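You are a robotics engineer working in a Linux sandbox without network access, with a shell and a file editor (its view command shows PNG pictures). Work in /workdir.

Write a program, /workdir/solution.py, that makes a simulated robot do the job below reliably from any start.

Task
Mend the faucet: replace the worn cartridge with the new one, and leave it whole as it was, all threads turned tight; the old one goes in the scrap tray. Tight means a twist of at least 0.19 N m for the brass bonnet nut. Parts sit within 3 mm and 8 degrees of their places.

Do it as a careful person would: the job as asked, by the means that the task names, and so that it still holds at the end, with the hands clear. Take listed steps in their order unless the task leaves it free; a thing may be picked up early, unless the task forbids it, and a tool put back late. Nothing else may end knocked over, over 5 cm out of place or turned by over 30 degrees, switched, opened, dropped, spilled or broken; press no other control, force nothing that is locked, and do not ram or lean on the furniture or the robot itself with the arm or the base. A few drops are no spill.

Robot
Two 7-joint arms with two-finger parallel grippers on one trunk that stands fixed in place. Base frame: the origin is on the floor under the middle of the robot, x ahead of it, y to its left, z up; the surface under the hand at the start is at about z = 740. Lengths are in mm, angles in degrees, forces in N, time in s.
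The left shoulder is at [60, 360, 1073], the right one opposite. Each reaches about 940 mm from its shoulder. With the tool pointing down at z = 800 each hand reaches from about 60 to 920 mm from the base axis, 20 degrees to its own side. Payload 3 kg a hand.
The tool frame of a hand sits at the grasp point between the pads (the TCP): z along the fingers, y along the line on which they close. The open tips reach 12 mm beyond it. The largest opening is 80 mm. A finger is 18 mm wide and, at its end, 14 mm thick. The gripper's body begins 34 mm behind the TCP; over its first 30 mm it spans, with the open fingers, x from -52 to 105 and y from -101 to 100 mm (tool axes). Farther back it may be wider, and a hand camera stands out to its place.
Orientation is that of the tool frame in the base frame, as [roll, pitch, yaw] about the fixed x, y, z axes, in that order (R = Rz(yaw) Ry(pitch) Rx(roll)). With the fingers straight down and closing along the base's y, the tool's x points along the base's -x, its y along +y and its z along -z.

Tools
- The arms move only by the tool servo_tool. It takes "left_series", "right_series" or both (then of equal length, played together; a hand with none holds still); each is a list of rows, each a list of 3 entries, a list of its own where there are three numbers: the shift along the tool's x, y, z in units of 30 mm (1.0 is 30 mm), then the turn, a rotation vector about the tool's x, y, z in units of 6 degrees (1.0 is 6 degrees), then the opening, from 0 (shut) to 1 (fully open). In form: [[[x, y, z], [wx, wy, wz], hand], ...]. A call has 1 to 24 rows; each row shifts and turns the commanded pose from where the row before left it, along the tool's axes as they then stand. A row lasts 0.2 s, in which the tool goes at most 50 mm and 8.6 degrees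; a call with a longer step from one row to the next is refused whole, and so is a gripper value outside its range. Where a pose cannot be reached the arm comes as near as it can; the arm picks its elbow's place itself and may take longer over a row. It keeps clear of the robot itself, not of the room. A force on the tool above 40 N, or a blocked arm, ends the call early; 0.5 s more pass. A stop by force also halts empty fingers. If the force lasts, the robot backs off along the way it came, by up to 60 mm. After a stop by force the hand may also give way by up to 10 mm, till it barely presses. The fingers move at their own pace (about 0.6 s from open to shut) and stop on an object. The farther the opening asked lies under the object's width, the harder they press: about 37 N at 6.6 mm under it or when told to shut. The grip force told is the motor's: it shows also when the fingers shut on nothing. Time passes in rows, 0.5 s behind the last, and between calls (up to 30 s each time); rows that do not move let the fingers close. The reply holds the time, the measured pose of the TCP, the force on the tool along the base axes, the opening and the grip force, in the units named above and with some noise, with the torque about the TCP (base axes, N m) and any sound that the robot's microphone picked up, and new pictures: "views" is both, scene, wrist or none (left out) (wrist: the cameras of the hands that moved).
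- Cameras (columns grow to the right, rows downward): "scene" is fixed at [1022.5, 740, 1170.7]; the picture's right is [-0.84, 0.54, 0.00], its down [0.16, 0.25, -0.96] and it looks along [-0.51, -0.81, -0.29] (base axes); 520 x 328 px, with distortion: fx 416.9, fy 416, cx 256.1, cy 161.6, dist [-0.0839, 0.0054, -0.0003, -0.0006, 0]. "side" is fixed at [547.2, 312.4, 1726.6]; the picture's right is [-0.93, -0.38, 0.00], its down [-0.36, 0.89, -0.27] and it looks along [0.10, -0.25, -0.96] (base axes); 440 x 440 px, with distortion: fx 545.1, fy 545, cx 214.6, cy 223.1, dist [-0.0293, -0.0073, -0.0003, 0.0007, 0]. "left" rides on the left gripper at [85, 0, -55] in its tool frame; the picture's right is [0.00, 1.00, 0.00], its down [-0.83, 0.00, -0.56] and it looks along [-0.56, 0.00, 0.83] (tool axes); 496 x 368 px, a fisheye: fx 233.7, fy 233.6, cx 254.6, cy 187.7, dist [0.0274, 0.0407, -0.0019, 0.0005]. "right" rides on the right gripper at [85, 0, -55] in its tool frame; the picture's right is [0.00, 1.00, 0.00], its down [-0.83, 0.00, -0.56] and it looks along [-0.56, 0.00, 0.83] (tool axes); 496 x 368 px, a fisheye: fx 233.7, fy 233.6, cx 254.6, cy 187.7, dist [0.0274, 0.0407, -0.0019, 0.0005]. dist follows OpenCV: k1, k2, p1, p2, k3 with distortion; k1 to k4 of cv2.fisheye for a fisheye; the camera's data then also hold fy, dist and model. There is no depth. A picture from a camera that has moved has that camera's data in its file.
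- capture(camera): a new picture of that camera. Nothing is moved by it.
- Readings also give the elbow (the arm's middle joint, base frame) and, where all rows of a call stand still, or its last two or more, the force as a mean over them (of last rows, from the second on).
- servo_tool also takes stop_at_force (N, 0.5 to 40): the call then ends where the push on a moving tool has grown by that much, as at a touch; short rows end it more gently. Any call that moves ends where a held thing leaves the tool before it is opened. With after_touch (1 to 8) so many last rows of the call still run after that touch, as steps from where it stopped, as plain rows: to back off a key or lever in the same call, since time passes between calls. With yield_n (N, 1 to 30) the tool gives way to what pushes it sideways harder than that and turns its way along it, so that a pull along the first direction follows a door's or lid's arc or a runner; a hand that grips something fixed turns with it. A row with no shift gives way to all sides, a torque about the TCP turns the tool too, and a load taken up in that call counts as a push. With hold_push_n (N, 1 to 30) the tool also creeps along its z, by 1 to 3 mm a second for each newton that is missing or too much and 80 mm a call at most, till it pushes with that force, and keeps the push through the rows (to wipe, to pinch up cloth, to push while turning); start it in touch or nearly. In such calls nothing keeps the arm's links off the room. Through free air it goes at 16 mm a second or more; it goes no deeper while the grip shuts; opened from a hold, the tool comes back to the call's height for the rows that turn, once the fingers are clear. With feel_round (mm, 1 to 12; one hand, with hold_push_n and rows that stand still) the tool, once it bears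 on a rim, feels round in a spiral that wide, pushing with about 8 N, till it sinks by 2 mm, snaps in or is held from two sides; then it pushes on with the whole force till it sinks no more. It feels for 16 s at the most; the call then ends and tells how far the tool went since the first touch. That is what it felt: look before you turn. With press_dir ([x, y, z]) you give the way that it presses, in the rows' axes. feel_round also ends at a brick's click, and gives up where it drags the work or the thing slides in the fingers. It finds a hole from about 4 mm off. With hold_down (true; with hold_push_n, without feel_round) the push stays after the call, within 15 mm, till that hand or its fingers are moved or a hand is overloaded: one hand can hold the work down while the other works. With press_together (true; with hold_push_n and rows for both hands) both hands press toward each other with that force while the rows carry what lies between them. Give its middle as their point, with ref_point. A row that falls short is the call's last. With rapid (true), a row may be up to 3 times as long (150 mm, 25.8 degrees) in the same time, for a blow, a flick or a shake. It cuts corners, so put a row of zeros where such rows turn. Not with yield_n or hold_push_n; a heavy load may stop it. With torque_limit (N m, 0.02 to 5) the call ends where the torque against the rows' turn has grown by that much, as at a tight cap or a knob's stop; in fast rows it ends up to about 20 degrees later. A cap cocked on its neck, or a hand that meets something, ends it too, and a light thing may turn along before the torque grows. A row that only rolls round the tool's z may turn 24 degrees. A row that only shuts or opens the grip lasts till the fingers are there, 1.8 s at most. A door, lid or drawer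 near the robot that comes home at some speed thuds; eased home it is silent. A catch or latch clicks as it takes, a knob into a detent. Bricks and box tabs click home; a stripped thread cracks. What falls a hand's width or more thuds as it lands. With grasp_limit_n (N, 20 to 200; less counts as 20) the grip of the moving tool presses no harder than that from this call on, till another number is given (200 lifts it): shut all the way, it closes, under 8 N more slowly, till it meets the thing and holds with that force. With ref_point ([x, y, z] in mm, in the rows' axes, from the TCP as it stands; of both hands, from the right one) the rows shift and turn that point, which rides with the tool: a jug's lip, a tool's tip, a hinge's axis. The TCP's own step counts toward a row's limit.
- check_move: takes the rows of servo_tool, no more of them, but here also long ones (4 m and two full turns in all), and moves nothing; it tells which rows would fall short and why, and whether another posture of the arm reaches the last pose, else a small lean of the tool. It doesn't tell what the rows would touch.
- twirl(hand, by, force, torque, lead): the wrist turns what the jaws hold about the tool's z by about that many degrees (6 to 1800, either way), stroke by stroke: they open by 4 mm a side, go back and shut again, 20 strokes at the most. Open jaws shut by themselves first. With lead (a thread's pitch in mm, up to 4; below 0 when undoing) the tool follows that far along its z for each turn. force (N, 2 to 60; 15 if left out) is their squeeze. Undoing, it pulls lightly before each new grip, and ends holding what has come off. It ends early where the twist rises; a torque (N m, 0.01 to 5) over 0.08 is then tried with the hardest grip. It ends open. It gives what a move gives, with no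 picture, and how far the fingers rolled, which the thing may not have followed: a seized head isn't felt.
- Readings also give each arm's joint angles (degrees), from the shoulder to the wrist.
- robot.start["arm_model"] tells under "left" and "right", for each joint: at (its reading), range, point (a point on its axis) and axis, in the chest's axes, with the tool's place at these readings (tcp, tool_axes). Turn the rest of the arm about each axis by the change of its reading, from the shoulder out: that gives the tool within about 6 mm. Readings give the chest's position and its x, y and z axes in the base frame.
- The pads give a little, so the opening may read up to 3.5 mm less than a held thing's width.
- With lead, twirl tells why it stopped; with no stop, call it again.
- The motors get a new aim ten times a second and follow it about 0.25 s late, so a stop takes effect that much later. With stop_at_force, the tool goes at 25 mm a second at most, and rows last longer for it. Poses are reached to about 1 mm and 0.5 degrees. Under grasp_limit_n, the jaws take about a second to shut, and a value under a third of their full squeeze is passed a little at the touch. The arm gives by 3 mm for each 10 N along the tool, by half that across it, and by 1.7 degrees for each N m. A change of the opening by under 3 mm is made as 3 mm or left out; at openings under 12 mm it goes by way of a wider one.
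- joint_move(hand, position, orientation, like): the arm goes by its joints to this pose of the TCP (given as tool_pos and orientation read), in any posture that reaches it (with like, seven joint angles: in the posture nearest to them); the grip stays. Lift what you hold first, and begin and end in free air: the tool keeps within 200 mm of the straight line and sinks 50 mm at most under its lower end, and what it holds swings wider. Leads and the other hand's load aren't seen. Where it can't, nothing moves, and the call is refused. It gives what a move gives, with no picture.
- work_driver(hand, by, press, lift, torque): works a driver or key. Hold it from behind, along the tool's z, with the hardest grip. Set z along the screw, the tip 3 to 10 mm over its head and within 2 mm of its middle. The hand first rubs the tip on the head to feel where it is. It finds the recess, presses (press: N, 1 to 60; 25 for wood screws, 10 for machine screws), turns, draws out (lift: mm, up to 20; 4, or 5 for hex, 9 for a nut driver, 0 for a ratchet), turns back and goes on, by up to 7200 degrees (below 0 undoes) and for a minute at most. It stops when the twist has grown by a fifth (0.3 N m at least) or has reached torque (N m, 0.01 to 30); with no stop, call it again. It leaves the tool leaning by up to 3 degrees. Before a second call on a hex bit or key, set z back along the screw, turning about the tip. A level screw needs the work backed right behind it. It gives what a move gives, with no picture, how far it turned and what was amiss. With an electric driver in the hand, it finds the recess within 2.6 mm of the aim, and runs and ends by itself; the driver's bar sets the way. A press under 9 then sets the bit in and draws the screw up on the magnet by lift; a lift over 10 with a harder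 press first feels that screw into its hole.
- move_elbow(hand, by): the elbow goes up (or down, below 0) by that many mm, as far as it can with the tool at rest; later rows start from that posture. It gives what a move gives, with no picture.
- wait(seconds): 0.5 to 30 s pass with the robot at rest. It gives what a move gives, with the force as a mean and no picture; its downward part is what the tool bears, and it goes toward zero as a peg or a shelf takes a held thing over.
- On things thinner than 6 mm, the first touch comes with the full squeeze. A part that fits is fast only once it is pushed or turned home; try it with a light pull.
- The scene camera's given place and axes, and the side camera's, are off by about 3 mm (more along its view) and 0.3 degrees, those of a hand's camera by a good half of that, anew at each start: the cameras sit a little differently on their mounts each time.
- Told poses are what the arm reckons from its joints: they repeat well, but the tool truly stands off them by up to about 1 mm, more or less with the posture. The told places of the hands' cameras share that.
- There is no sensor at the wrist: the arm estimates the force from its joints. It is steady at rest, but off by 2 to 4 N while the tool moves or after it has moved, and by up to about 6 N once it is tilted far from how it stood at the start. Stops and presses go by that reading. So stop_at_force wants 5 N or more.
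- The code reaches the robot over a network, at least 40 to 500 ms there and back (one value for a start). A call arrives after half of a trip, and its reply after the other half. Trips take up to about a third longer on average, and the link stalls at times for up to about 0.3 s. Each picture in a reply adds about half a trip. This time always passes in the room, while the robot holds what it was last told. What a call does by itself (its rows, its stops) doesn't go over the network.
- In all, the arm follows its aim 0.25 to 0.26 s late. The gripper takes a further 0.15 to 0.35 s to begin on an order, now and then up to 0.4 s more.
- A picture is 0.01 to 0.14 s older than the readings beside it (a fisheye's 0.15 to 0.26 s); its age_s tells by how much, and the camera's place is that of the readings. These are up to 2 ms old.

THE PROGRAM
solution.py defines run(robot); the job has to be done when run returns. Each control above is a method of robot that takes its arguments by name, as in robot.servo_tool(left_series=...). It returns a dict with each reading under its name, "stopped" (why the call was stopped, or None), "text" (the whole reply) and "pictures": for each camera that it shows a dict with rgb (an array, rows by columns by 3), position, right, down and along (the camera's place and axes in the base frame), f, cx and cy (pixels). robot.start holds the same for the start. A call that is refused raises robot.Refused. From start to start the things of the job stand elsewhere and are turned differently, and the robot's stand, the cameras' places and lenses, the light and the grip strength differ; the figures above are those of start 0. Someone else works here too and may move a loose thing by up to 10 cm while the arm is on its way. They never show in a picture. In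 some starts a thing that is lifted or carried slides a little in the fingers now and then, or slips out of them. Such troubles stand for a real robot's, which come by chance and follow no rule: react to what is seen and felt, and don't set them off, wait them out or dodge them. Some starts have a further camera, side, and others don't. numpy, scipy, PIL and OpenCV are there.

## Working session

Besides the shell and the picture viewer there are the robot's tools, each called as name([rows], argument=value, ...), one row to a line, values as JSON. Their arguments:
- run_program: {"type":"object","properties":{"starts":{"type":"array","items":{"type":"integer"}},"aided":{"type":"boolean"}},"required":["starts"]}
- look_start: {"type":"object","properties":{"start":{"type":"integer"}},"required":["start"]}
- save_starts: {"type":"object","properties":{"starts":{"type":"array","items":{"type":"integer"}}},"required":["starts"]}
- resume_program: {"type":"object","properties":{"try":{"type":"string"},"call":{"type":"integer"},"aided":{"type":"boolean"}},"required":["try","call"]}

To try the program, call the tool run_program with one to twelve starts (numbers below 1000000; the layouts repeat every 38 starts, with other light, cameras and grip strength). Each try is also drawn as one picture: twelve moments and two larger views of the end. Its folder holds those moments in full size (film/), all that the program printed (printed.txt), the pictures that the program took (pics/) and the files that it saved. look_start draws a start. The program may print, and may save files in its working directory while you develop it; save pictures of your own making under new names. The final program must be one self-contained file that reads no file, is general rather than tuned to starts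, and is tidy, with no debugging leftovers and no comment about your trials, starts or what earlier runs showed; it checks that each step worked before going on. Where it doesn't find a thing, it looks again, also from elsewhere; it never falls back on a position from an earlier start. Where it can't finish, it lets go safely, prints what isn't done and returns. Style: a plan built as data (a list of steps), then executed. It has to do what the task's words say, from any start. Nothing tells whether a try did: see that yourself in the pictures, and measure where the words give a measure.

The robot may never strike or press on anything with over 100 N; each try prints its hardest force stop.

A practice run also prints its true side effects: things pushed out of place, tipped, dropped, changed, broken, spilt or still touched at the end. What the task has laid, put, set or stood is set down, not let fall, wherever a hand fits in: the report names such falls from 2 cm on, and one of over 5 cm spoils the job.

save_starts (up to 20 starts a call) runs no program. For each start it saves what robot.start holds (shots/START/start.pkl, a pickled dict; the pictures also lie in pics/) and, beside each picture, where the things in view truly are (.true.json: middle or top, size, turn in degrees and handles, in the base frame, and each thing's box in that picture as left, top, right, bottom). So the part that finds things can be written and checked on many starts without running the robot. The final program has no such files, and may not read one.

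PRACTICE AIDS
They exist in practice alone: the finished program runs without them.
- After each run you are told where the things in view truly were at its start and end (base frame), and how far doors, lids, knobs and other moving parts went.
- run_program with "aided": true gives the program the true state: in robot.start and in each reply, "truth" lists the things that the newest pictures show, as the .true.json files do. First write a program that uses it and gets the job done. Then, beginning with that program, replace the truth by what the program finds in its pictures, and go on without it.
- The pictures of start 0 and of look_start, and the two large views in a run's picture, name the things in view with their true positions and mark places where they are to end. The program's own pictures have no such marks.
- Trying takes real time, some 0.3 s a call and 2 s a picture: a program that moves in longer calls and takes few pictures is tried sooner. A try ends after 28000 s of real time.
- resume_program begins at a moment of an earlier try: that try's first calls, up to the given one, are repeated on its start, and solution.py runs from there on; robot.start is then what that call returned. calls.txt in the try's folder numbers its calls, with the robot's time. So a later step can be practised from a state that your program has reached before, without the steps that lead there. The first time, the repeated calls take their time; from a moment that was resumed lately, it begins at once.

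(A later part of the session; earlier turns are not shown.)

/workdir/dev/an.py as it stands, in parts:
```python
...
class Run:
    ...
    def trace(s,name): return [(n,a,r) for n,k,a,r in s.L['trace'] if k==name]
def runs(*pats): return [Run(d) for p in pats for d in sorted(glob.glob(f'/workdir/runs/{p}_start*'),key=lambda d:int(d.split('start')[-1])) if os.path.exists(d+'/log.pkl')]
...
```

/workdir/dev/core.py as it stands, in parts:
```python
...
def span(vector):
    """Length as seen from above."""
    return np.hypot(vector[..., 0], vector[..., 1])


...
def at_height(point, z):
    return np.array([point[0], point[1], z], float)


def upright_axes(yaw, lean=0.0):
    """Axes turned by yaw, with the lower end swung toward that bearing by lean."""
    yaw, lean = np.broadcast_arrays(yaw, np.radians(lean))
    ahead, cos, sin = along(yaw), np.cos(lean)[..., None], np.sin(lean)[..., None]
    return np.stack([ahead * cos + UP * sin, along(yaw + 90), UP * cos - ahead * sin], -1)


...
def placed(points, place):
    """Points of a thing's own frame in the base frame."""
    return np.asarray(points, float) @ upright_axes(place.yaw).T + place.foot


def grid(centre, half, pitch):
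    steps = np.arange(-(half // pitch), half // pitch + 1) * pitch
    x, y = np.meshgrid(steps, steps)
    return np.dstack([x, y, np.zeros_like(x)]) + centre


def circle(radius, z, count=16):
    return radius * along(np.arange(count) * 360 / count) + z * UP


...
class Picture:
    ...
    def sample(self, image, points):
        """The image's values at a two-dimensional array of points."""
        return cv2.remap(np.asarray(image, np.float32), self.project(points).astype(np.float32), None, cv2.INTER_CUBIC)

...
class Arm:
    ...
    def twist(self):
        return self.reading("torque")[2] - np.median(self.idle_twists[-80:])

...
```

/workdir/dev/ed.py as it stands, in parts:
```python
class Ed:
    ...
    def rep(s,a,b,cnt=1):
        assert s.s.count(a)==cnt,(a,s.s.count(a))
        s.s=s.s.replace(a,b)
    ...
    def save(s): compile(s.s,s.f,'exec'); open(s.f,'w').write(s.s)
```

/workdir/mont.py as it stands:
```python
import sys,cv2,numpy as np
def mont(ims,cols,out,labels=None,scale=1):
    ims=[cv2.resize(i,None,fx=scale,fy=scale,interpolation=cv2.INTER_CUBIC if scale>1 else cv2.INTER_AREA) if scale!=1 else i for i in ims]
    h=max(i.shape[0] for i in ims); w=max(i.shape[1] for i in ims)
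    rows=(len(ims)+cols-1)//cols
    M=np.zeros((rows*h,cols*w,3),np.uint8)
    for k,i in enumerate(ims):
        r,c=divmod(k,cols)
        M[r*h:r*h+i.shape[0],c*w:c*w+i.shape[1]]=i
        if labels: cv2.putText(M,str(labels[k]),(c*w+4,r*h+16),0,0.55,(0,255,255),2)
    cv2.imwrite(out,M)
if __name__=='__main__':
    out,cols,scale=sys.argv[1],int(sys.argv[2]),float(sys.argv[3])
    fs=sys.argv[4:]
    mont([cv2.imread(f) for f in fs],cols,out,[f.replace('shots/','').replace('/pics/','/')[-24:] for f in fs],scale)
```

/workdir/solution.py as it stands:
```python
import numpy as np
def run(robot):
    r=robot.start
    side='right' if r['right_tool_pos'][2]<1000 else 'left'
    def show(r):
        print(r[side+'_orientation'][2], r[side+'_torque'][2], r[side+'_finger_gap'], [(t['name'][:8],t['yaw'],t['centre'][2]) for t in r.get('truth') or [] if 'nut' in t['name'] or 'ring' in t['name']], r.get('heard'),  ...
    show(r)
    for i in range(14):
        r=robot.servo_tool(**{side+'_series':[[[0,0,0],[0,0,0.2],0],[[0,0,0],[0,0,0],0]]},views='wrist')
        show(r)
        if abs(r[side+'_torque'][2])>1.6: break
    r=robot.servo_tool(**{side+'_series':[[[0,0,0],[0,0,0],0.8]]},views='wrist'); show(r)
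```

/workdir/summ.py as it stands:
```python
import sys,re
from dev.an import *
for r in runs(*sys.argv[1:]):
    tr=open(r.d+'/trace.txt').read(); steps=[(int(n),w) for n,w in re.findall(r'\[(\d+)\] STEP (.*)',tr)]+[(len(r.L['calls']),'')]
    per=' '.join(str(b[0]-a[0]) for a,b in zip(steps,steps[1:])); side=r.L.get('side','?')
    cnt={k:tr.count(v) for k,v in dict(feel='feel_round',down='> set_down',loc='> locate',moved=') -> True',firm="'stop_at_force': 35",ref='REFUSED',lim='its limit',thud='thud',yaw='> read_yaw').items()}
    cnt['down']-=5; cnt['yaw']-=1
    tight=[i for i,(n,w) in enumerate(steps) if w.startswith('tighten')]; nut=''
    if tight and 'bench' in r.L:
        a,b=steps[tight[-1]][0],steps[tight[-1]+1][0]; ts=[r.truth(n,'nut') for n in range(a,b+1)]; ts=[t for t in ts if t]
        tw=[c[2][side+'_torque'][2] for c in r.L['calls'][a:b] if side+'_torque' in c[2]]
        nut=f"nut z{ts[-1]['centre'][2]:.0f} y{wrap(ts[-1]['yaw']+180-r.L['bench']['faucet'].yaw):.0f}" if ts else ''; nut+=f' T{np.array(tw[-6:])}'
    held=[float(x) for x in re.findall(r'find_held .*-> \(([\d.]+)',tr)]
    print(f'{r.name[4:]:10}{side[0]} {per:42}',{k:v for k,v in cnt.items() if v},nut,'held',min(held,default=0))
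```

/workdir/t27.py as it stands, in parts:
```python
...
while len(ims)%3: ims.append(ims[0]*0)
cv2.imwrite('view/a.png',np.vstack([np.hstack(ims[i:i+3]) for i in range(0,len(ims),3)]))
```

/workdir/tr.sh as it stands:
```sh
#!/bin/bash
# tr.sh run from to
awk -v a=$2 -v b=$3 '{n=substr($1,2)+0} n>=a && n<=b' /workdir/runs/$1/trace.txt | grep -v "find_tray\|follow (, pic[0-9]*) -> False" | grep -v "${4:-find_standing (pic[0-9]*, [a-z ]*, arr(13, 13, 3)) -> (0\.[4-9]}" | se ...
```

```bash
cd /workdir; cat dev/ed.py; cat > e1.py <<'EOF'
from dev.ed import Ed
e=Ed()
e.rep('''# N m: what a loose nut may read, what has to show for a tight one, and what is aimed at.
FREE_TWIST, TIGHT, FULL_TWIST = 0.11, 0.26, 0.40''','''# N m: what a loose nut may read, what has to show for a tight one, and what only the thread's end bears.
FREE_TWIST, TIGHT, FULL_TWIST = 0.11, 0.26, 0.85''')
e.rep('''        """Turns on in small steps for as long as the nut resists; tells whether it got to the full twist."""
''','''        """Turns on in small steps while the nut resists; tells whether it took the full twist or all the jaws give."""
''')
e.rep('''            if sum(twists[-3:]) / 3 > FULL_TWIST or twists[-1] > 2 * FULL_TWIST:
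''','''            if twists[-1] > FULL_TWIST or np.sum(np.array(twists) > TIGHT) > 30:
''')
e.save()
EOF
python3 e1.py; cp dev/stub_full.py solution.py; cat solution.py
```

```text
class Ed:
    def __init__(s,f='/workdir/dev/core.py'): s.f=f; s.s=open(f).read()
    def rep(s,a,b,cnt=1):
        assert s.s.count(a)==cnt,(a,s.s.count(a))
        s.s=s.s.replace(a,b)
    def between(s,a,b,new):
        assert s.s.count(a)==1,(a,s.s.count(a))
        i=s.s.index(a); j=s.s.index(b,i+1); s.s=s.s[:i]+new+s.s[j:]
    def save(s): compile(s.s,s.f,'exec'); open(s.f,'w').write(s.s)
import sys; sys.path.insert(0,'/workdir/dev')
import wrap as W
def run(robot): W.run(robot)
```

run_program(starts=[76,77,79,80,81,82,83,84,85,86,87,88], aided=true)

```text
start 76: the program ran to its end; ended at 689 s after 360 calls; force stops 0; side effects: none; picture: runs/054_start76/film.png
truly, at the start (base frame, mm): new cartridge middle [454.0, -26.0, 777.0], turned 97.0 degrees; faucet lever middle [644.0, -35.0, 879.0], turned -135.0 degrees; chrome dome middle [619.0, -60.0, 834.0], turned -135.0 degrees; scrap tray top [601.0, 104.0, 744.0], turned -153.0 degrees; scrap tray middle [601.0, 104.0, 752.0], turned -153.0 degrees; blue liner tile middle [745.0, 250.0, 748.0], turned -45.0 degrees; green tile middle [764.0, 320.0, 745.0], turned -135.0 degrees; patterned tile middle [820.0, 264.0, 745.0], turned 45.0 degrees
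truly, at the end (base frame, mm): new cartridge middle [620.0, -61.0, 839.0], turned -135.0 degrees; faucet lever middle [644.0, -35.0, 879.0], turned -135.0 degrees; chrome dome middle [619.0, -60.0, 834.0], turned -135.0 degrees; worn cartridge middle [605.0, 104.0, 781.0], turned -100.0 degrees; scrap tray top [601.0, 104.0, 744.0], turned -153.0 degrees; faucet leaflet middle [849.0, -96.0, 873.0], turned -134.0 degrees; scrap tray middle [601.0, 104.0, 752.0], turned -153.0 degrees; blue liner tile middle [841.0, 155.0, 748.0], turned -45.0 degrees
[165] While trying to push in the new cartridge: the arm was stopped (stopped in row 4 (right hand): the held thing left the tool; the commanded pose is now the measured one).
[360] The faucet is mended.

start 77: the program ran to its end; ended at 89 s after 48 calls; force stops 0; side effects: mixer lever is still touched; picture: runs/054_start77/film.png
truly, at the start (base frame, mm): new cartridge middle [675.0, -82.0, 777.0], turned 163.0 degrees; faucet lever middle [780.0, -70.0, 879.0], turned -90.0 degrees; chrome dome middle [780.0, -105.0, 834.0], turned -90.0 degrees; scrap tray top [734.0, 60.0, 744.0], turned -58.0 degrees; blue liner tile middle [650.0, 204.0, 748.0], turned 0.0 degrees; patterned tile middle [693.0, 267.0, 745.0], turned 90.0 degrees; green tile middle [614.0, 267.0, 745.0], turned -90.0 degrees; blue liner tile middle [785.0, 204.0, 748.0], turned 0.0 degrees; scrap tray middle [734.0, 60.0, 752.0], turned -58.0 degrees; long white tile middle [798.0, 267.0, 745.0], turned 0.0 degrees; patterned tile middle [693.0, 346.0, 745.0], turned -90.0 degrees; green tile middle [614.0, 346.0, 745.0], turned -90.0 degrees; long white tile middle [798.0, 346.0, 745.0], turned 0.0 degrees
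truly, at the end (base frame, mm): new cartridge middle [675.0, -82.0, 777.0], turned 163.0 degrees; faucet lever middle [826.0, -345.0, 934.0], turned -150.0 degrees; brass bonnet nut middle [780.0, -105.0, 833.0], turned -90.0 degrees; chrome dome middle [780.0, -105.0, 834.0], turned -90.0 degrees; worn cartridge middle [782.0, -105.0, 839.0], turned -90.0 degrees; scrap tray top [734.0, 60.0, 744.0], turned -58.0 degrees; faucet leaflet middle [1082.0, -47.0, 873.0], turned -104.0 degrees
[41] While trying to take off the lever: nothing bears the lever there.
[47] While trying to take off the lever: nothing bears the lever there.
[48] While trying to take off the lever: there is no room for the hand with the lever.
[48] While trying to take off the lever: there is no room for the hand with the lever.
[48] While letting go: there is no room for the hand with the lever.
[48] Not done: take off the lever; take off the dome; unscrew the nut; take off the ring; put the worn cartridge in the tray; push in the new cartridge; put the ring back; put the nut back; tighten the nut

start 79: the program ran to its end; ended at 705 s after 378 calls; force stops 0; side effects: none; picture: runs/054_start79/film.png
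truly, at the start (base frame, mm): new cartridge middle [597.0, -114.0, 777.0], turned -143.0 degrees; faucet lever middle [644.0, 36.0, 879.0], turned -135.0 degrees; chrome dome middle [619.0, 11.0, 834.0], turned -135.0 degrees; scrap tray top [670.0, 180.0, 744.0], turned -136.0 degrees; scrap tray middle [670.0, 180.0, 752.0], turned -136.0 degrees; blue liner tile middle [745.0, 321.0, 748.0], turned -45.0 degrees; green tile middle [764.0, 391.0, 745.0], turned -135.0 degrees; patterned tile middle [820.0, 335.0, 745.0], turned 45.0 degrees; blue liner tile middle [841.0, 226.0, 748.0], turned -45.0 degrees; faucet leaflet middle [861.0, -160.0, 873.0], turned -144.0 degrees; green tile middle [820.0, 447.0, 745.0], turned -135.0 degrees; long white tile middle [894.0, 261.0, 745.0], turned -45.0 degrees; patterned tile middle [876.0, 391.0, 745.0], turned -135.0 degrees
truly, at the end (base frame, mm): new cartridge middle [620.0, 9.0, 839.0], turned -135.0 degrees; faucet lever middle [644.0, 36.0, 879.0], turned -135.0 degrees; chrome dome middle [619.0, 11.0, 834.0], turned -61.0 degrees; worn cartridge middle [671.0, 178.0, 781.0], turned -150.0 degrees; scrap tray top [670.0, 180.0, 744.0], turned -136.0 degrees; scrap tray middle [670.0, 180.0, 752.0], turned -136.0 degrees; faucet leaflet middle [861.0, -160.0, 873.0], turned -144.0 degrees; blue liner tile middle [841.0, 226.0, 748.0], turned -45.0 degrees
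[320] While trying to push the dome back on: the dome did not come between the jaws.
[378] The faucet is mended.

start 80: the program ran to its end; ended at 669 s after 322 calls; force stops 0; side effects: none; picture: runs/054_start80/film.png
truly, at the start (base frame, mm): new cartridge middle [738.0, 57.0, 777.0], turned 92.0 degrees; faucet lever middle [780.0, -70.0, 879.0], turned -90.0 degrees; chrome dome middle [780.0, -105.0, 834.0], turned -90.0 degrees; scrap tray top [635.0, -77.0, 744.0], turned -85.0 degrees; blue liner tile middle [650.0, 204.0, 748.0], turned 0.0 degrees; patterned tile middle [693.0, 267.0, 745.0], turned 90.0 degrees; blue liner tile middle [785.0, 204.0, 748.0], turned 0.0 degrees; green tile middle [614.0, 267.0, 745.0], turned -90.0 degrees; scrap tray middle [635.0, -77.0, 752.0], turned -85.0 degrees; long white tile middle [798.0, 267.0, 745.0], turned 0.0 degrees; patterned tile middle [693.0, 346.0, 745.0], turned -90.0 degrees; green tile middle [614.0, 346.0, 745.0], turned -90.0 degrees; long white tile middle [798.0, 346.0, 745.0], turned 0.0 degrees
truly, at the end (base frame, mm): new cartridge middle [782.0, -105.0, 839.0], turned -90.0 degrees; faucet lever middle [781.0, -69.0, 879.0], turned -90.0 degrees; chrome dome middle [780.0, -105.0, 834.0], turned -91.0 degrees; worn cartridge middle [638.0, -77.0, 781.0], turned -100.0 degrees; scrap tray top [635.0, -77.0, 744.0], turned -85.0 degrees; scrap tray middle [635.0, -77.0, 752.0], turned -85.0 degrees; faucet leaflet middle [1025.0, -64.0, 873.0], turned -87.0 degrees; blue liner tile middle [785.0, 204.0, 748.0], turned 0.0 degrees
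[310] While trying to push the lever back on: the lever sits askew in the jaws.
[322] The faucet is mended.

start 81: the program ran to its end; ended at 559 s after 316 calls; force stops 0; side effects: none; picture: runs/054_start81/film.png
truly, at the start (base frame, mm): new cartridge middle [437.0, 3.0, 777.0], turned 56.0 degrees; faucet lever middle [644.0, -35.0, 879.0], turned -135.0 degrees; chrome dome middle [619.0, -60.0, 834.0], turned -135.0 degrees; scrap tray top [661.0, 122.0, 744.0], turned -168.0 degrees; scrap tray middle [661.0, 122.0, 752.0], turned -168.0 degrees; blue liner tile middle [745.0, 250.0, 748.0], turned -45.0 degrees; green tile middle [764.0, 320.0, 745.0], turned -135.0 degrees; patterned tile middle [820.0, 264.0, 745.0], turned 45.0 degrees; blue liner tile middle [841.0, 155.0, 748.0], turned -45.0 degrees
truly, at the end (base frame, mm): new cartridge middle [620.0, -62.0, 839.0], turned -135.0 degrees; faucet lever middle [644.0, -36.0, 879.0], turned -135.0 degrees; chrome dome middle [619.0, -60.0, 834.0], turned -135.0 degrees; worn cartridge middle [663.0, 118.0, 781.0], turned -150.0 degrees; scrap tray top [661.0, 122.0, 744.0], turned -168.0 degrees; scrap tray middle [661.0, 122.0, 752.0], turned -168.0 degrees; faucet leaflet middle [912.0, -207.0, 873.0], turned -124.0 degrees; blue liner tile middle [841.0, 155.0, 748.0], turned -45.0 degrees
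[316] The faucet is mended.

start 82: the program ran to its end; ended at 631 s after 337 calls; force stops 0; side effects: none; picture: runs/054_start82/film.png
truly, at the start (base frame, mm): new cartridge middle [476.0, 3.0, 777.0], turned 50.0 degrees; faucet lever middle [644.0, -35.0, 879.0], turned -135.0 degrees; chrome dome middle [619.0, -60.0, 834.0], turned -135.0 degrees; scrap tray top [560.0, 105.0, 744.0], turned -141.0 degrees; scrap tray middle [560.0, 105.0, 752.0], turned -141.0 degrees; blue liner tile middle [745.0, 250.0, 748.0], turned -45.0 degrees; green tile middle [764.0, 320.0, 745.0], turned -135.0 degrees; faucet leaflet middle [866.0, -166.0, 873.0], turned -120.0 degrees; patterned tile middle [820.0, 264.0, 745.0], turned 45.0 degrees
truly, at the end (base frame, mm): new cartridge middle [620.0, -62.0, 839.0], turned -135.0 degrees; faucet lever middle [664.0, -130.0, 760.0], turned -132.0 degrees; chrome dome middle [619.0, -60.0, 834.0], turned -135.0 degrees; worn cartridge middle [562.0, 105.0, 781.0], turned -100.0 degrees; scrap tray top [560.0, 105.0, 744.0], turned -141.0 degrees; faucet leaflet middle [866.0, -166.0, 873.0], turned -120.0 degrees; scrap tray middle [560.0, 105.0, 752.0], turned -141.0 degrees
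[308] While trying to push the lever back on: something is in the way of the hand.
[317] While trying to push the lever back on: something is in the way of the hand.
[326] While trying to push the lever back on: something is in the way of the hand.
[335] While trying to push the lever back on: something is in the way of the hand.
[337] Not done: push the lever back on; take the hand away.

start 83: the program ran to its end; ended at 613 s after 347 calls; force stops 0; side effects: none; picture: runs/054_start83/film.png
truly, at the start (base frame, mm): new cartridge middle [392.0, -486.0, 777.0], turned -120.0 degrees; faucet lever middle [531.0, -530.0, 879.0], turned -180.0 degrees; chrome dome middle [495.0, -530.0, 834.0], turned -180.0 degrees; scrap tray top [568.0, -404.0, 744.0], turned -152.0 degrees; scrap tray middle [568.0, -404.0, 752.0], turned -152.0 degrees
truly, at the end (base frame, mm): new cartridge middle [496.0, -531.0, 839.0], turned -180.0 degrees; faucet lever middle [531.0, -530.0, 879.0], turned -180.0 degrees; chrome dome middle [495.0, -530.0, 834.0], turned -180.0 degrees; worn cartridge middle [569.0, -405.0, 781.0], turned -140.0 degrees; scrap tray top [568.0, -404.0, 744.0], turned -152.0 degrees; scrap tray middle [568.0, -404.0, 752.0], turned -152.0 degrees; faucet leaflet middle [600.0, -785.0, 873.0], turned 180.0 degrees; blue liner tile middle [804.0, -535.0, 748.0], turned -90.0 degrees
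[347] The faucet is mended.

start 84: the program ran to its end; ended at 557 s after 324 calls; force stops 0; side effects: none; picture: runs/054_start84/film.png
truly, at the start (base frame, mm): new cartridge middle [572.0, -262.0, 777.0], turned -135.0 degrees; faucet lever middle [714.0, -106.0, 879.0], turned -135.0 degrees; chrome dome middle [689.0, -131.0, 834.0], turned -135.0 degrees; scrap tray top [624.0, -35.0, 744.0], turned -106.0 degrees; scrap tray middle [624.0, -35.0, 752.0], turned -106.0 degrees
truly, at the end (base frame, mm): new cartridge middle [691.0, -132.0, 839.0], turned -135.0 degrees; faucet lever middle [715.0, -106.0, 879.0], turned -135.0 degrees; chrome dome middle [689.0, -131.0, 834.0], turned -135.0 degrees; worn cartridge middle [626.0, -35.0, 781.0], turned -100.0 degrees; scrap tray top [624.0, -35.0, 744.0], turned -106.0 degrees; scrap tray middle [624.0, -35.0, 752.0], turned -106.0 degrees; faucet leaflet middle [958.0, -258.0, 873.0], turned -124.0 degrees; blue liner tile middle [911.0, 84.0, 748.0], turned -45.0 degrees
[324] The faucet is mended.

start 85: the program ran to its end; ended at 608 s after 342 calls; force stops 0; side effects: none; picture: runs/054_start85/film.png
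truly, at the start (base frame, mm): new cartridge middle [510.0, -20.0, 777.0], turned -27.0 degrees; faucet lever middle [644.0, -35.0, 879.0], turned -135.0 degrees; chrome dome middle [619.0, -60.0, 834.0], turned -135.0 degrees; scrap tray top [717.0, 122.0, 744.0], turned -132.0 degrees; scrap tray middle [717.0, 122.0, 752.0], turned -132.0 degrees; blue liner tile middle [745.0, 250.0, 748.0], turned -45.0 degrees
truly, at the end (base frame, mm): new cartridge middle [621.0, -62.0, 839.0], turned -135.0 degrees; faucet lever middle [645.0, -36.0, 879.0], turned -135.0 degrees; chrome dome middle [619.0, -60.0, 834.0], turned -135.0 degrees; worn cartridge middle [720.0, 121.0, 781.0], turned -150.0 degrees; scrap tray top [717.0, 122.0, 744.0], turned -132.0 degrees; scrap tray middle [717.0, 122.0, 752.0], turned -132.0 degrees; faucet leaflet middle [927.0, -182.0, 873.0], turned -147.0 degrees; blue liner tile middle [841.0, 155.0, 748.0], turned -45.0 degrees
[342] The faucet is mended.

start 86: the program ran to its end; ended at 577 s after 326 calls; force stops 0; side effects: none; picture: runs/054_start86/film.png
truly, at the start (base frame, mm): new cartridge middle [544.0, -137.0, 777.0], turned 86.0 degrees; faucet lever middle [679.0, -70.0, 879.0], turned -135.0 degrees; chrome dome middle [654.0, -95.0, 834.0], turned -135.0 degrees; scrap tray top [790.0, 29.0, 744.0], turned -103.0 degrees; blue liner tile middle [781.0, 215.0, 748.0], turned -45.0 degrees; green tile middle [800.0, 285.0, 745.0], turned -135.0 degrees; patterned tile middle [856.0, 229.0, 745.0], turned 45.0 degrees
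truly, at the end (base frame, mm): new cartridge middle [656.0, -97.0, 839.0], turned -135.0 degrees; faucet lever middle [680.0, -71.0, 879.0], turned -135.0 degrees; chrome dome middle [654.0, -95.0, 834.0], turned -135.0 degrees; worn cartridge middle [805.0, 48.0, 781.0], turned 169.0 degrees; scrap tray top [790.0, 29.0, 744.0], turned -103.0 degrees; scrap tray middle [790.0, 29.0, 752.0], turned -103.0 degrees; faucet leaflet middle [977.0, -213.0, 873.0], turned -129.0 degrees; blue liner tile middle [876.0, 119.0, 748.0], turned -45.0 degrees
[326] The faucet is mended.

start 87: the program ran to its end; ended at 517 s after 314 calls; force stops 0; side effects: none; picture: runs/054_start87/film.png
truly, at the start (base frame, mm): new cartridge middle [466.0, 35.0, 777.0], turned 142.0 degrees; faucet lever middle [530.0, -80.0, 879.0], turned -180.0 degrees; chrome dome middle [495.0, -80.0, 834.0], turned -180.0 degrees; scrap tray top [687.0, -52.0, 744.0], turned -168.0 degrees; faucet leaflet middle [665.0, -285.0, 873.0], turned 179.0 degrees; scrap tray middle [687.0, -52.0, 752.0], turned -168.0 degrees; cover plate middle [786.0, -629.0, 869.0], turned 90.0 degrees; cover plate middle [786.0, -629.0, 863.0], turned 89.0 degrees; blue liner tile middle [804.0, -85.0, 748.0], turned -90.0 degrees; long white tile middle [867.0, -98.0, 745.0], turned -90.0 degrees
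truly, at the end (base frame, mm): new cartridge middle [496.0, -82.0, 839.0], turned -180.0 degrees; faucet lever middle [531.0, -80.0, 879.0], turned -180.0 degrees; chrome dome middle [495.0, -80.0, 834.0], turned -180.0 degrees; worn cartridge middle [700.0, -44.0, 781.0], turned -170.0 degrees; scrap tray top [687.0, -52.0, 744.0], turned -168.0 degrees; faucet leaflet middle [665.0, -285.0, 873.0], turned 179.0 degrees; scrap tray middle [687.0, -52.0, 752.0], turned -168.0 degrees; blue liner tile middle [804.0, -85.0, 748.0], turned -90.0 degrees
[314] The faucet is mended.

start 88: the program ran to its end; ended at 635 s after 327 calls; force stops 0; side effects: none; picture: runs/054_start88/film.png
truly, at the start (base frame, mm): new cartridge middle [597.0, -69.0, 777.0], turned 156.0 degrees; faucet lever middle [714.0, -106.0, 879.0], turned -135.0 degrees; chrome dome middle [689.0, -131.0, 834.0], turned -135.0 degrees; scrap tray top [700.0, 50.0, 744.0], turned -131.0 degrees; scrap tray middle [700.0, 50.0, 752.0], turned -131.0 degrees
truly, at the end (base frame, mm): new cartridge middle [691.0, -132.0, 839.0], turned -135.0 degrees; faucet lever middle [715.0, -105.0, 879.0], turned -135.0 degrees; chrome dome middle [689.0, -131.0, 834.0], turned -135.0 degrees; worn cartridge middle [702.0, 48.0, 781.0], turned -120.0 degrees; scrap tray top [700.0, 50.0, 744.0], turned -131.0 degrees; scrap tray middle [700.0, 50.0, 752.0], turned -131.0 degrees; faucet leaflet middle [1004.0, -258.0, 873.0], turned -145.0 degrees; blue liner tile middle [911.0, 84.0, 748.0], turned -45.0 degrees
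[327] The faucet is mended.
```

```bash
cd /workdir; python3 summ.py 054; ./tr.sh 054_start77 20 48 | cut -c1-180
```

```text
start76   r 26 18 17 52 17 17 28 28 19 17 79 20 20 2   {'loc': 1, 'yaw': 1} nut z833 y-3 T[0.7  0.79 0.93 1.18 0.21 0.21] held 0.43
start77   r 26 15 6 1 0                                {'yaw': -1}  held 0.43
start79   l 26 18 17 52 17 17 29 19 17 98 27 19 20 2   {'loc': 1} nut z833 y-1 T[ 0.28  0.4   0.24  0.87 -0.13 -0.14] held 0.4
start80   r 26 18 17 51 17 17 29 19 17 67 20 12 10 2   {} nut z833 y-1 T[ 0.09  0.21  0.74  1.01 -0.09 -0.09] held 0.32
start81   l 26 18 17 52 17 17 28 19 17 63 20 20 2      {} nut z833 y-3 T[0.49 0.59 0.56 1.06 0.19 0.09] held 0.43
start82   r 26 18 17 51 17 17 29 21 17 58 20 17 9 9 11 {'moved': 1, 'yaw': 1} nut z833 y2 T[ 0.35  0.42  0.21  1.03  0.01 -0.01] held 0.46
start83   r 26 16 17 51 17 17 28 19 17 96 20 21 2      {} nut z833 y-1 T[ 0.18  0.74  0.64  0.97 -0.04  0.  ] held 0.43
start84   r 26 16 17 51 17 17 28 19 17 74 20 20 2      {} nut z833 y1 T[ 0.19  0.18  0.4   0.97 -0.11 -0.25] held 0.42
start85   l 26 18 17 51 17 17 29 19 18 88 20 20 2      {} nut z833 y-2 T[ 0.81  0.77  0.61  0.55  0.06 -0.05] held 0.39
start86   l 26 18 17 51 17 19 28 19 17 72 20 20 2      {} nut z833 y-1 T[ 0.64  0.59  0.72  0.83 -0.14 -0.08] held 0.46
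start87   l 26 18 17 51 17 17 28 19 17 61 20 21 2      {} nut z833 y-1 T[ 0.48  0.57  0.83  0.86 -0.05 -0.1 ] held 0.38
start88   r 26 16 17 51 17 17 28 19 17 77 20 20 2      {} nut z833 y-1 T[0.24 0.21 0.62 0.96 0.13 0.06] held 0.45
[21]    mv9 t34.7 [778.2, -103.8, 935.1] [-179.9, 0.0, -141.3] F[0.7, -1.1, -0.8] Tz0.11 g79.9   
[23]    mv9 t37.6 [778.1, -103.6, 934.4] [179.9, 0.1, 166.7] F[1.2, 0.4, -0.6] Tz0.11 g79.9   
[25]    mv9 t40.5 [777.6, -103.1, 935.6] [179.8, -0.1, 114.7] F[1.0, -0.7, -1.8] Tz-0.06 g79.9   
[26] measure_faucet ((pic14, pic16, pic18, pic20, pic22, pic24, pic26), ([ 778.  -103.5    0. ], 90.00)) -> (([ 779.57 -105.2     0.  ], 90.05), [-0.29 -0.58 -2.21  0.17 -0.15 -0.1
[26] find_leaflet ((pic5, pic7, pic9, pic14, pic16, pic18, pic20, pic22, pic24, pic26), [ 779.57 -105.2     0.  ]) -> ([1010.1   -64.24  802.11], [-0.83  0.21  0.51]) 0.5s
[26] find_standing (pic14, new cartridge) -> (0.00, None)
[26] find_standing (pic16, new cartridge) -> (0.00, None)
[26] find_standing (pic18, new cartridge) -> (0.00, None)
[26] find_standing (pic20, new cartridge) -> (0.00, None)
[26] find_standing (pic22, new cartridge) -> (0.73, [675.   -80.05 740.  ])
[26] find_standing (pic24, new cartridge) -> (0.00, None)
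[26] find_standing (pic26, new cartridge) -> (0.77, [674.78 -81.08 740.  ])
[26] STEP take off the lever
[26] > take (, lever)
[27]    mv16 t46.8 [778.9, -104.9, 935.1] [-179.9, 0.0, -115.2] F[1.1, -0.5, 0.6] Tz0.13 g67.9   
[28]    move_elbow [343.0, -288.0, 1220.1] [10.2, 49.1, 14.7, 65.6, -12.1, 66.7, -39.7]
[29]    mv2 t49.2 [779.3, -104.9, 935.5] [-179.9, -0.1, -89.8] F[0.9, -0.5, -0.5] Tz-0.07 g67.9   
[30]    mv2 t50.3 [779.5, -105.1, 888.1] [-179.9, -0.1, -90.1] F[0.8, -0.1, 0.3] Tz0.04 g67.9   
[31]    mv1 t51.3 [779.1, -105.1, 881.2] [-179.9, -0.1, -90.1] F[1.0, -0.4, 0.6] Tz0.03 g67.9   
[31] > grip (, lever)
[32]    mv1 t53.1 [779.1, -105.1, 880.8] [179.7, -0.2, -90.1] F[0.5, -0.7, 0.6] Tz-0.01 g44.6   
[33]    mv10 t55.9 [779.7, -105.3, 895.6] [179.7, -0.2, -90.1] F[-0.7, 0.1, -1.9] Tz0.06 g44.6   
[34]    mv2 t57.0 [780.1, -105.6, 934.7] [179.7, -0.2, -90.1] F[1.3, 0.3, -1.3] Tz-0.11 g44.6   
[34] > set_down (, )
[34] best_pose (, lever, 28) -> ([ 767.57 -381.2   761.  ], 90.05, 0.00)
[35]    mv9 t59.7 [768.0, -381.3, 934.1] [179.8, 0.2, -90.0] F[1.3, -0.5, 0.2] Tz-0.06 g44.6   
[36] find_standing (pic36, new cartridge) -> (0.00, None)
[36] find_standing (pic36, new cartridge) -> (0.00, None)
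[36] find_held (pic36, Hold(lever,[ -0.  -0. -21.],p0.0,y0.0), [ 768.  -381.3  934.1]) -> (0.45, [  0.09   0.5  -17.72], 2.68)
[36] peak_yaw (arr(360,)) -> 90.97
[36] Hold(lever,[  0.09   0.5  -17.72],p2.7,y0.9)
[36] best_pose (, lever, 28) -> ([ 756.07 -381.29  757.72], 90.05, 2.68)
[37]    mv2 t61.8 [756.3, -389.9, 934.5] [-179.9, 2.8, -89.9] F[2.0, 1.1, -1.2] Tz-0.03 g44.6   
[38] find_standing (pic38, new cartridge) -> (0.00, None)
[38] find_standing (pic38, new cartridge) -> (0.00, None)
[38] find_held (pic38, Hold(lever,[  0.09   0.5  -17.72],p2.7,y0.9), [ 756.3 -389.9  934.5]) -> (0.48, [  0.04   0.34 -17.72], 3.02)
[38] peak_yaw (arr(360,)) -> 91.95
[38] Hold(lever,[  0.04   0.34 -17.72],p3.0,y1.9)
[39]    mv3 t64.0 [756.7, -385.5, 856.5] [-179.9, 2.7, -89.9] F[0.2, 0.3, -0.3] Tz0.0 g44.6   
[40]    mv24 t69.6 [756.1, -381.7, 764.1] [-179.9, 2.8, -89.9] F[-0.4, -0.3, 0.2] Tz0.02 g44.6 {'saf': 7}  
[41]    mv8 t71.9 [755.5, -381.1, 748.5] [-180.0, 2.8, -89.9] F[0.0, 0.2, 0.9] Tz0.02 g44.6 {'saf': 7}  
[41] PRINT While trying to take off the lever: nothing bears the lever there.
[41] STEP take off the lever
[41] > take (, lever)
[42]    mv6 t73.8 [755.9, -389.5, 935.5] [-180.0, 2.8, -89.9] F[0.1, -0.7, -1.2] Tz0.03 g44.6   
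[42] > set_down (, )
[42] best_pose (, lever, 28) -> ([ 803.71 -357.51  757.72], 30.05, 3.02)
[43]    mv10 t76.6 [796.0, -361.9, 934.6] [-179.9, 2.7, -149.9] F[-0.7, -0.8, -0.5] Tz-0.24 g44.6   
[44] find_held (pic44, Hold(lever,[  0.04   0.34 -17.72],p3.0,y1.9), [ 796.  -361.9  934.6]) -> (0.43, [  0.15   0.22 -17.53], 4.33) 0.5s
[44] peak_yaw (arr(360,)) -> 32.02
[44] Hold(lever,[  0.15   0.22 -17.53],p4.3,y2.0)
[45]    mv3 t79.0 [799.2, -360.0, 856.4] [-179.9, 3.0, -149.9] F[1.1, -0.7, -0.4] Tz0.08 g44.6   
[46]    mv24 t84.5 [803.0, -357.8, 762.4] [-179.9, 3.0, -149.9] F[0.5, -1.0, 0.5] Tz0.06 g44.6 {'saf': 7}  
[47]    mv8 t86.8 [803.8, -357.3, 747.0] [-179.9, 3.0, -149.9] F[1.5, 0.0, 0.5] Tz-0.02 g44.6 {'saf': 7}  
[47] PRINT While trying to take off the lever: nothing bears the lever there.
[47] STEP take off the lever
[47] > take (, lever)
[48]    mv6 t88.8 [795.3, -362.6, 933.7] [180.0, 2.9, -149.9] F[0.6, -1.5, -1.6] Tz0.02 g44.6   
[48] > set_down (, )
[48] PRINT While trying to take off the lever: there is no room for the hand with the lever.
[48] STEP take off the lever
[48] > take (, lever)
[48] > set_down (, )
[48] PRINT While trying to take off the lever: there is no room for the hand with the lever.
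[48] > set_down (, )
[48] PRINT While letting go: there is no room for the hand with the lever.
[48] PRINT Not done: take off the lever; take off the dome; unscrew the nut; take off the ring; put the worn cartridge in the tray; push in the new cartridge; put the ring back; pu
```

View /workdir/runs/054_start77/film.png

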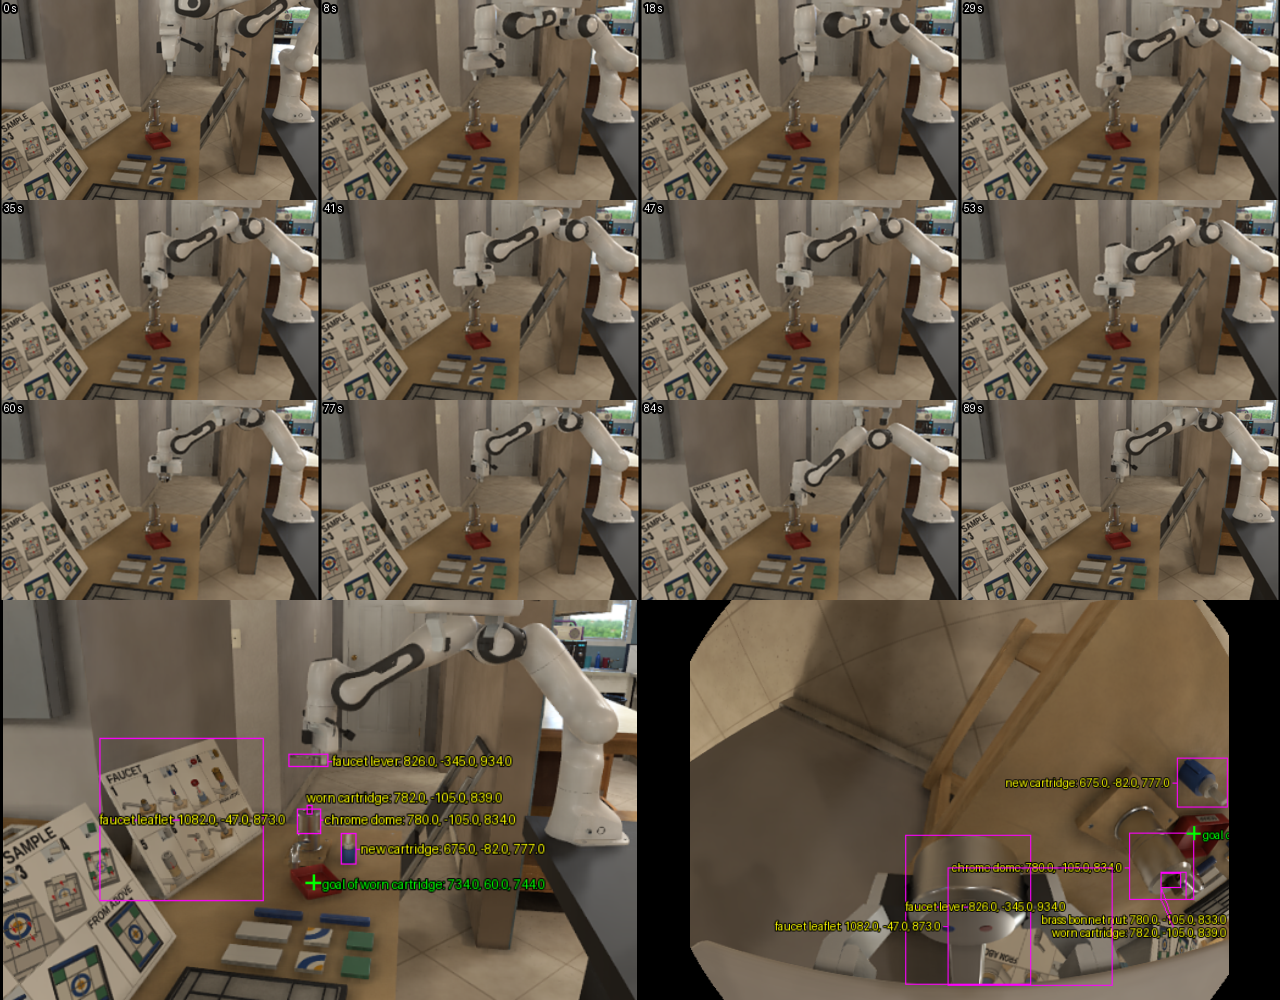

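```bash
cd /workdir; cat dev/an.py; grep -l find_free_bench t*.py; ls runs | sed 's/_start.*//' | uniq -c | tr '\n' ' '
```

```text
import sys,pickle,glob,os,cv2,numpy as np
sys.path.insert(0,'/workdir'); sys.path.insert(0,'/workdir/dev')
import core
from core import *
from mont import mont
np.set_printoptions(precision=2,suppress=True,linewidth=200)
NAMES={'lever':'faucet lever','dome':'chrome dome','nut':'brass bonnet nut','ring':'limit ring','new cartridge':'new cartridge','worn cartridge':'worn cartridge'}
PARTS={p.name:p for p in (LEVER,DOME,NUT,RING,NEW,WORN)}
class OldPart:
    def __new__(cls,*a): return PARTS[a[0]]
class OldHold:
    def __new__(cls,*a): return Hold(*(list(a)+[0]*9)[:len(Hold._fields)])
class U(pickle.Unpickler):
    def find_class(s,m,n): return {'Part':OldPart,'Hold':OldHold}.get(n) or super().find_class(m,n)
class Run:
    def __init__(s,d):
        s.d=d if os.path.isdir(d) else glob.glob(f'/workdir/runs/{d}')[0]; s.L=U(open(s.d+'/log.pkl','rb')).load(); s.name=os.path.basename(s.d); s.start=int(s.name.split('start')[1])
    def pic(s,n,final=True):
        side,mount,tool=s.L['mount'][n]; data=dict(s.L['calls'][n-1][2]['pictures'][side]); data['rgb']=cv2.imread(s.file(n))[:,:,::-1].copy()
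        if final and side==s.L.get('side'): mount=s.L['mount'][max(s.L['mount'])][1]
        p=Picture(data,mount); p.tool=tool; p.n=n; return p
    def file(s,n):
        fs=sorted((f for f in glob.glob(s.d+'/pics/*.png') if int(os.path.basename(f).split('_')[0])>0),key=lambda f:int(os.path.basename(f).split('_')[0])); ns=sorted(s.L['mount'])
        return fs[len(fs)-len(ns)+ns.index(n)]
    def truth(s,n,name):
        for t in s.L['calls'][n-1][2].get('truth') or []:
            if t['name']==NAMES.get(name,name) and 'centre' in t: return t
    def trace(s,name): return [(n,a,r) for n,k,a,r in s.L['trace'] if k==name]
def runs(*pats): return [Run(d) for p in pats for d in sorted(glob.glob(f'/workdir/runs/{p}_start*'),key=lambda d:int(d.split('start')[-1])) if os.path.exists(d+'/log.pkl')]
def crop(p,pts,size=300,col=None,margin=1.3):
    uv=p.project(pts); lo=uv.min(0); hi=uv.max(0); cc=(lo+hi)/2; z=size/(hi-lo).max()/margin
    im=cv2.warpAffine(p.rgb[:,:,::-1],np.float32([[z,0,size/2-z*cc[0]],[0,z,size/2-z*cc[1]]]),(size,size),flags=cv2.INTER_CUBIC); im=np.clip(im*1.3,0,255).astype(np.uint8)
    for i,q in enumerate((uv-cc)*z+size/2): cv2.circle(im,tuple(np.round(q).astype(int)),1,(0,255,0) if col is None else col[i],-1)
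    return im
def held_points(p,part,off,pitch):
    tcp,axes=p.tool; A=axes*[-1,1,-1]@upright_axes(0.,-pitch); foot=tcp+A@off
    return foot,A,foot+outline(part)[0]@(A*[-1,-1,1]).T
      1 003       1 004       1 005       1 006       1 007       1 008       1 009       1 010       1 011       1 012       1 013       1 014       1 015       1 016       1 017       1 018       1 019      12 020       1 021       1 022       1 023       1 024       1 025       1 026       1 027       1 028       6 029       1 030      12 031      10 032       1 033       1 034       6 035       1 036       3 037       1 038       1 039      12 040       1 041       1 042       1 043       1 044       1 045       1 046       1 047       1 048       1 049       1 050      12 051       1 052       1 053      12 054 
```

```bash
cd /workdir; cat mont.py; cat > t41.py <<'EOF'
import sys
from dev.an import *
def survey(r):
    n,a,res=r.trace('measure_faucet')[-1]; ns=[k for k in sorted(r.L['mount']) if k<=n]
    return [r.pic(k) for k in ns], res[0]
def ortho(pics,centre,yaw):
    pts=placed(grid(np.zeros(3),420,3.0),Place(at_height(centre,BENCH_Z),yaw)); ims=[]
    for p in pics:
        im=p.sample(p.rgb,pts); im[p.sample(p.clear,pts)<.9]=np.nan; ims.append(im)
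    return np.nan_to_num(np.nanmedian(ims,0)).clip(0,255).astype(np.uint8)[:,:,::-1].copy()
def draw(r,fn=None):
    pics,f=survey(r); im=np.clip(ortho(pics,f.foot,f.yaw)*1.3,0,255).astype(np.uint8)
    spots,room,inland=(fn or core.find_free_bench)(pics,f.foot)
    uv=((spots-at_height(f.foot,740))@upright_axes(f.yaw))[:,:2]/3+140
    for q,ro in zip(uv,room):
        if ro>0: cv2.circle(im,tuple(np.round(q).astype(int)),0,(0,255,0) if ro>33 else (255,0,0),-1)
    cv2.putText(im,r.name,(2,12),0,.45,(255,255,255)); return im
if __name__=='__main__':
    import warnings; warnings.simplefilter('ignore')
    ims=[draw(r) for r in runs(*sys.argv[1:])]
    while len(ims)%6: ims.append(ims[0]*0)
    cv2.imwrite('view/free.png',np.vstack([np.hstack(ims[i:i+6]) for i in range(0,len(ims),6)]))
EOF
python3 t41.py 054 051
```

```text
import sys,cv2,numpy as np
def mont(ims,cols,out,labels=None,scale=1):
    ims=[cv2.resize(i,None,fx=scale,fy=scale,interpolation=cv2.INTER_CUBIC if scale>1 else cv2.INTER_AREA) if scale!=1 else i for i in ims]
    h=max(i.shape[0] for i in ims); w=max(i.shape[1] for i in ims)
    rows=(len(ims)+cols-1)//cols
    M=np.zeros((rows*h,cols*w,3),np.uint8)
    for k,i in enumerate(ims):
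        r,c=divmod(k,cols)
        M[r*h:r*h+i.shape[0],c*w:c*w+i.shape[1]]=i
        if labels: cv2.putText(M,str(labels[k]),(c*w+4,r*h+16),0,0.55,(0,255,255),2)
    cv2.imwrite(out,M)
if __name__=='__main__':
    out,cols,scale=sys.argv[1],int(sys.argv[2]),float(sys.argv[3])
    fs=sys.argv[4:]
    mont([cv2.imread(f) for f in fs],cols,out,[f.replace('shots/','').replace('/pics/','/')[-24:] for f in fs],scale)
```

View /workdir/view/free.png

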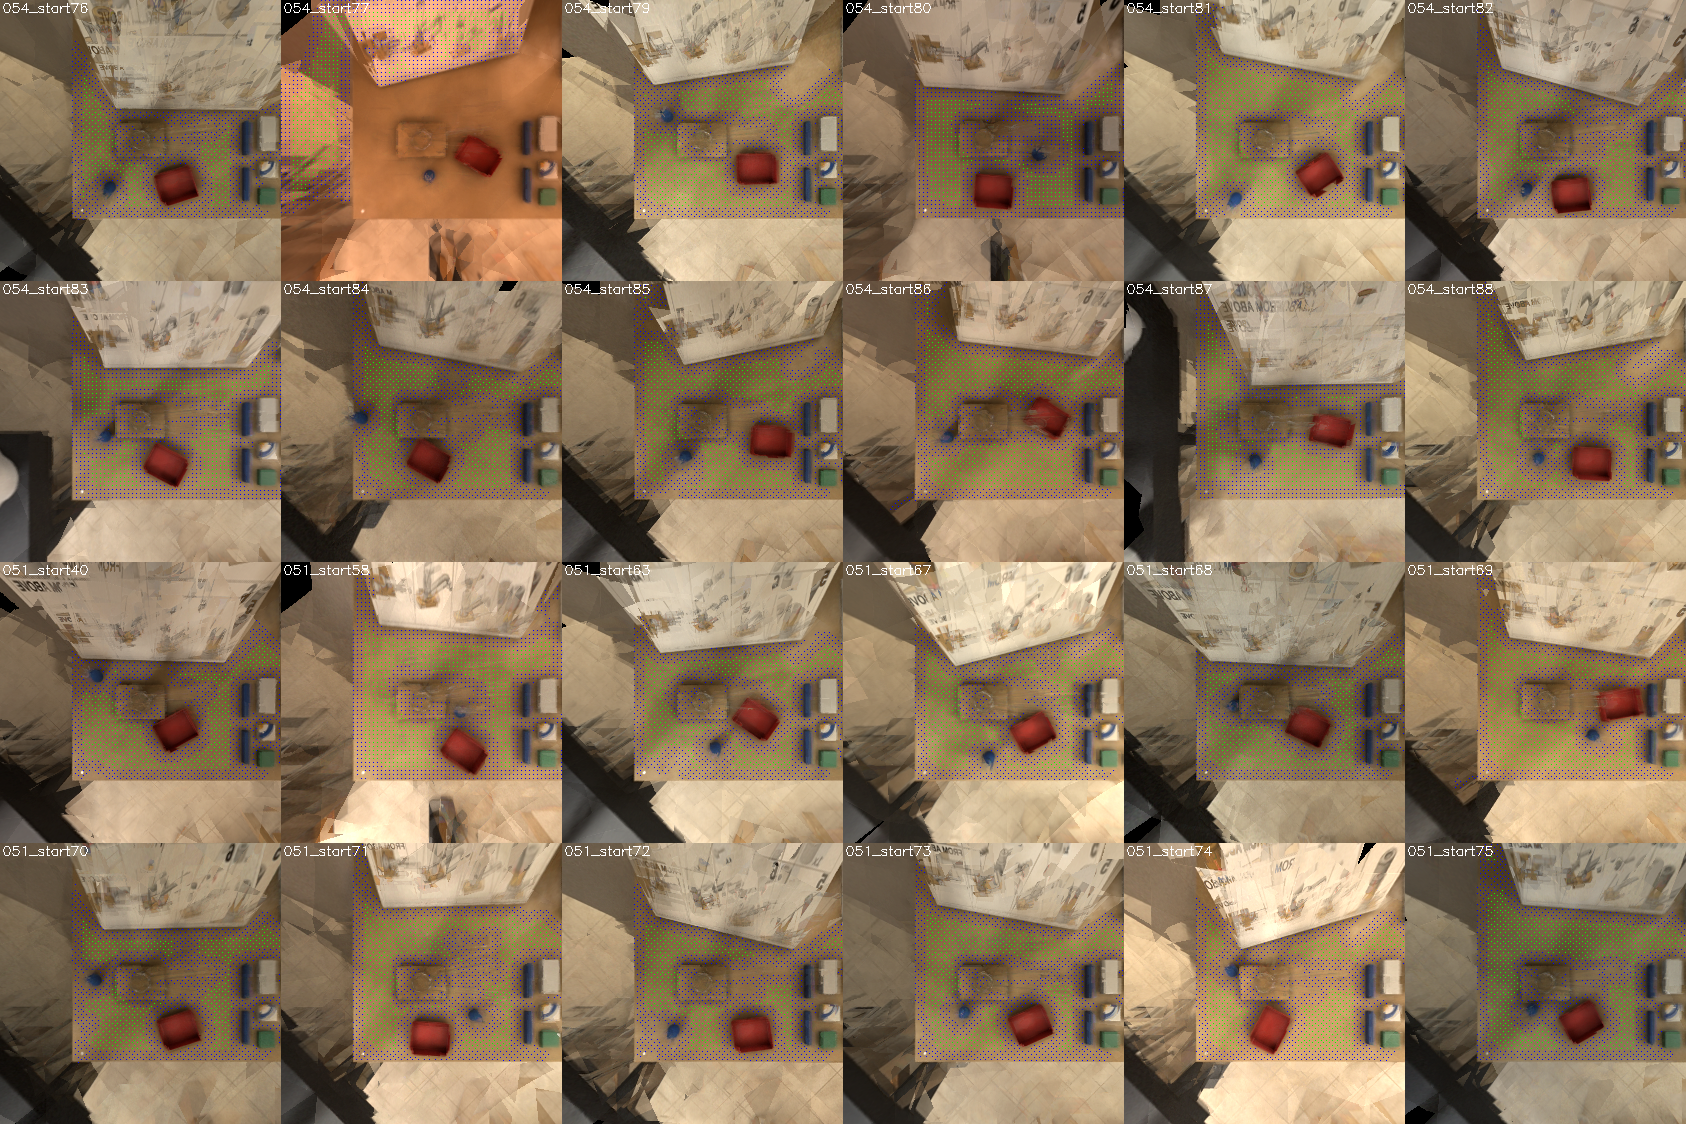

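```bash
cd /workdir; cat > t42.py <<'EOF'
import warnings; warnings.simplefilter('ignore')
from t41 import *
rows=[]
for r in runs('020','029','031','032','035','040','051','054'):
    if not r.trace('measure_faucet'): continue
    try: pics,f=survey(r)
    except Exception as e: continue
    pics=pics[-7:]; pts=grid(at_height(f.foot,740),200,4.0); ring=np.abs(span(pts-f.foot)-130)<50
    wood=np.median(np.concatenate([p.sample(p.tint,pts)[ring&(p.sample(p.clear,pts)>.9)] for p in pics]),0)
    body=np.array([np.median(p.tint[352:364,200:300].reshape(-1,2),0) for p in pics]); lum=np.median([p.rgb[352:364,200:300].mean() for p in pics])
    rows.append((r.name,*wood,*np.median(body,0),*body.std(0),lum))
rows.sort(key=lambda x:x[1]); a=np.array([x[1:] for x in rows])
for x in rows[:4]+rows[-6:]: print(x[0],np.array(x[1:]))
print(len(a),'mean',a.mean(0),'\nstd',a.std(0),'\nmin',a.min(0),'\nmax',a.max(0)); d=a[:,:2]-a[:,2:4]; print('diff',d.mean(0),d.std(0),d.min(0),d.max(0))
r=Run('054_start77'); r2=Run('054_start76')
cv2.imwrite('view/a.png',np.hstack([r.pic(22).rgb,r2.pic(22).rgb])[:,:,::-1])
EOF
python3 t42.py; ls shots | wc -l
```

```text
40Traceback (most recent call last):
  File "/workdir/t42.py", line 5, in <module>
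    if not r.trace('measure_faucet'): continue
           ~~~~~~~^^^^^^^^^^^^^^^^^^
  File "/workdir/dev/an.py", line 28, in trace
    def trace(s,name): return [(n,a,r) for n,k,a,r in s.L['trace'] if k==name]
                                                      ~~~^^^^^^^^^
TypeError: list indices must be integers or slices, not str
```

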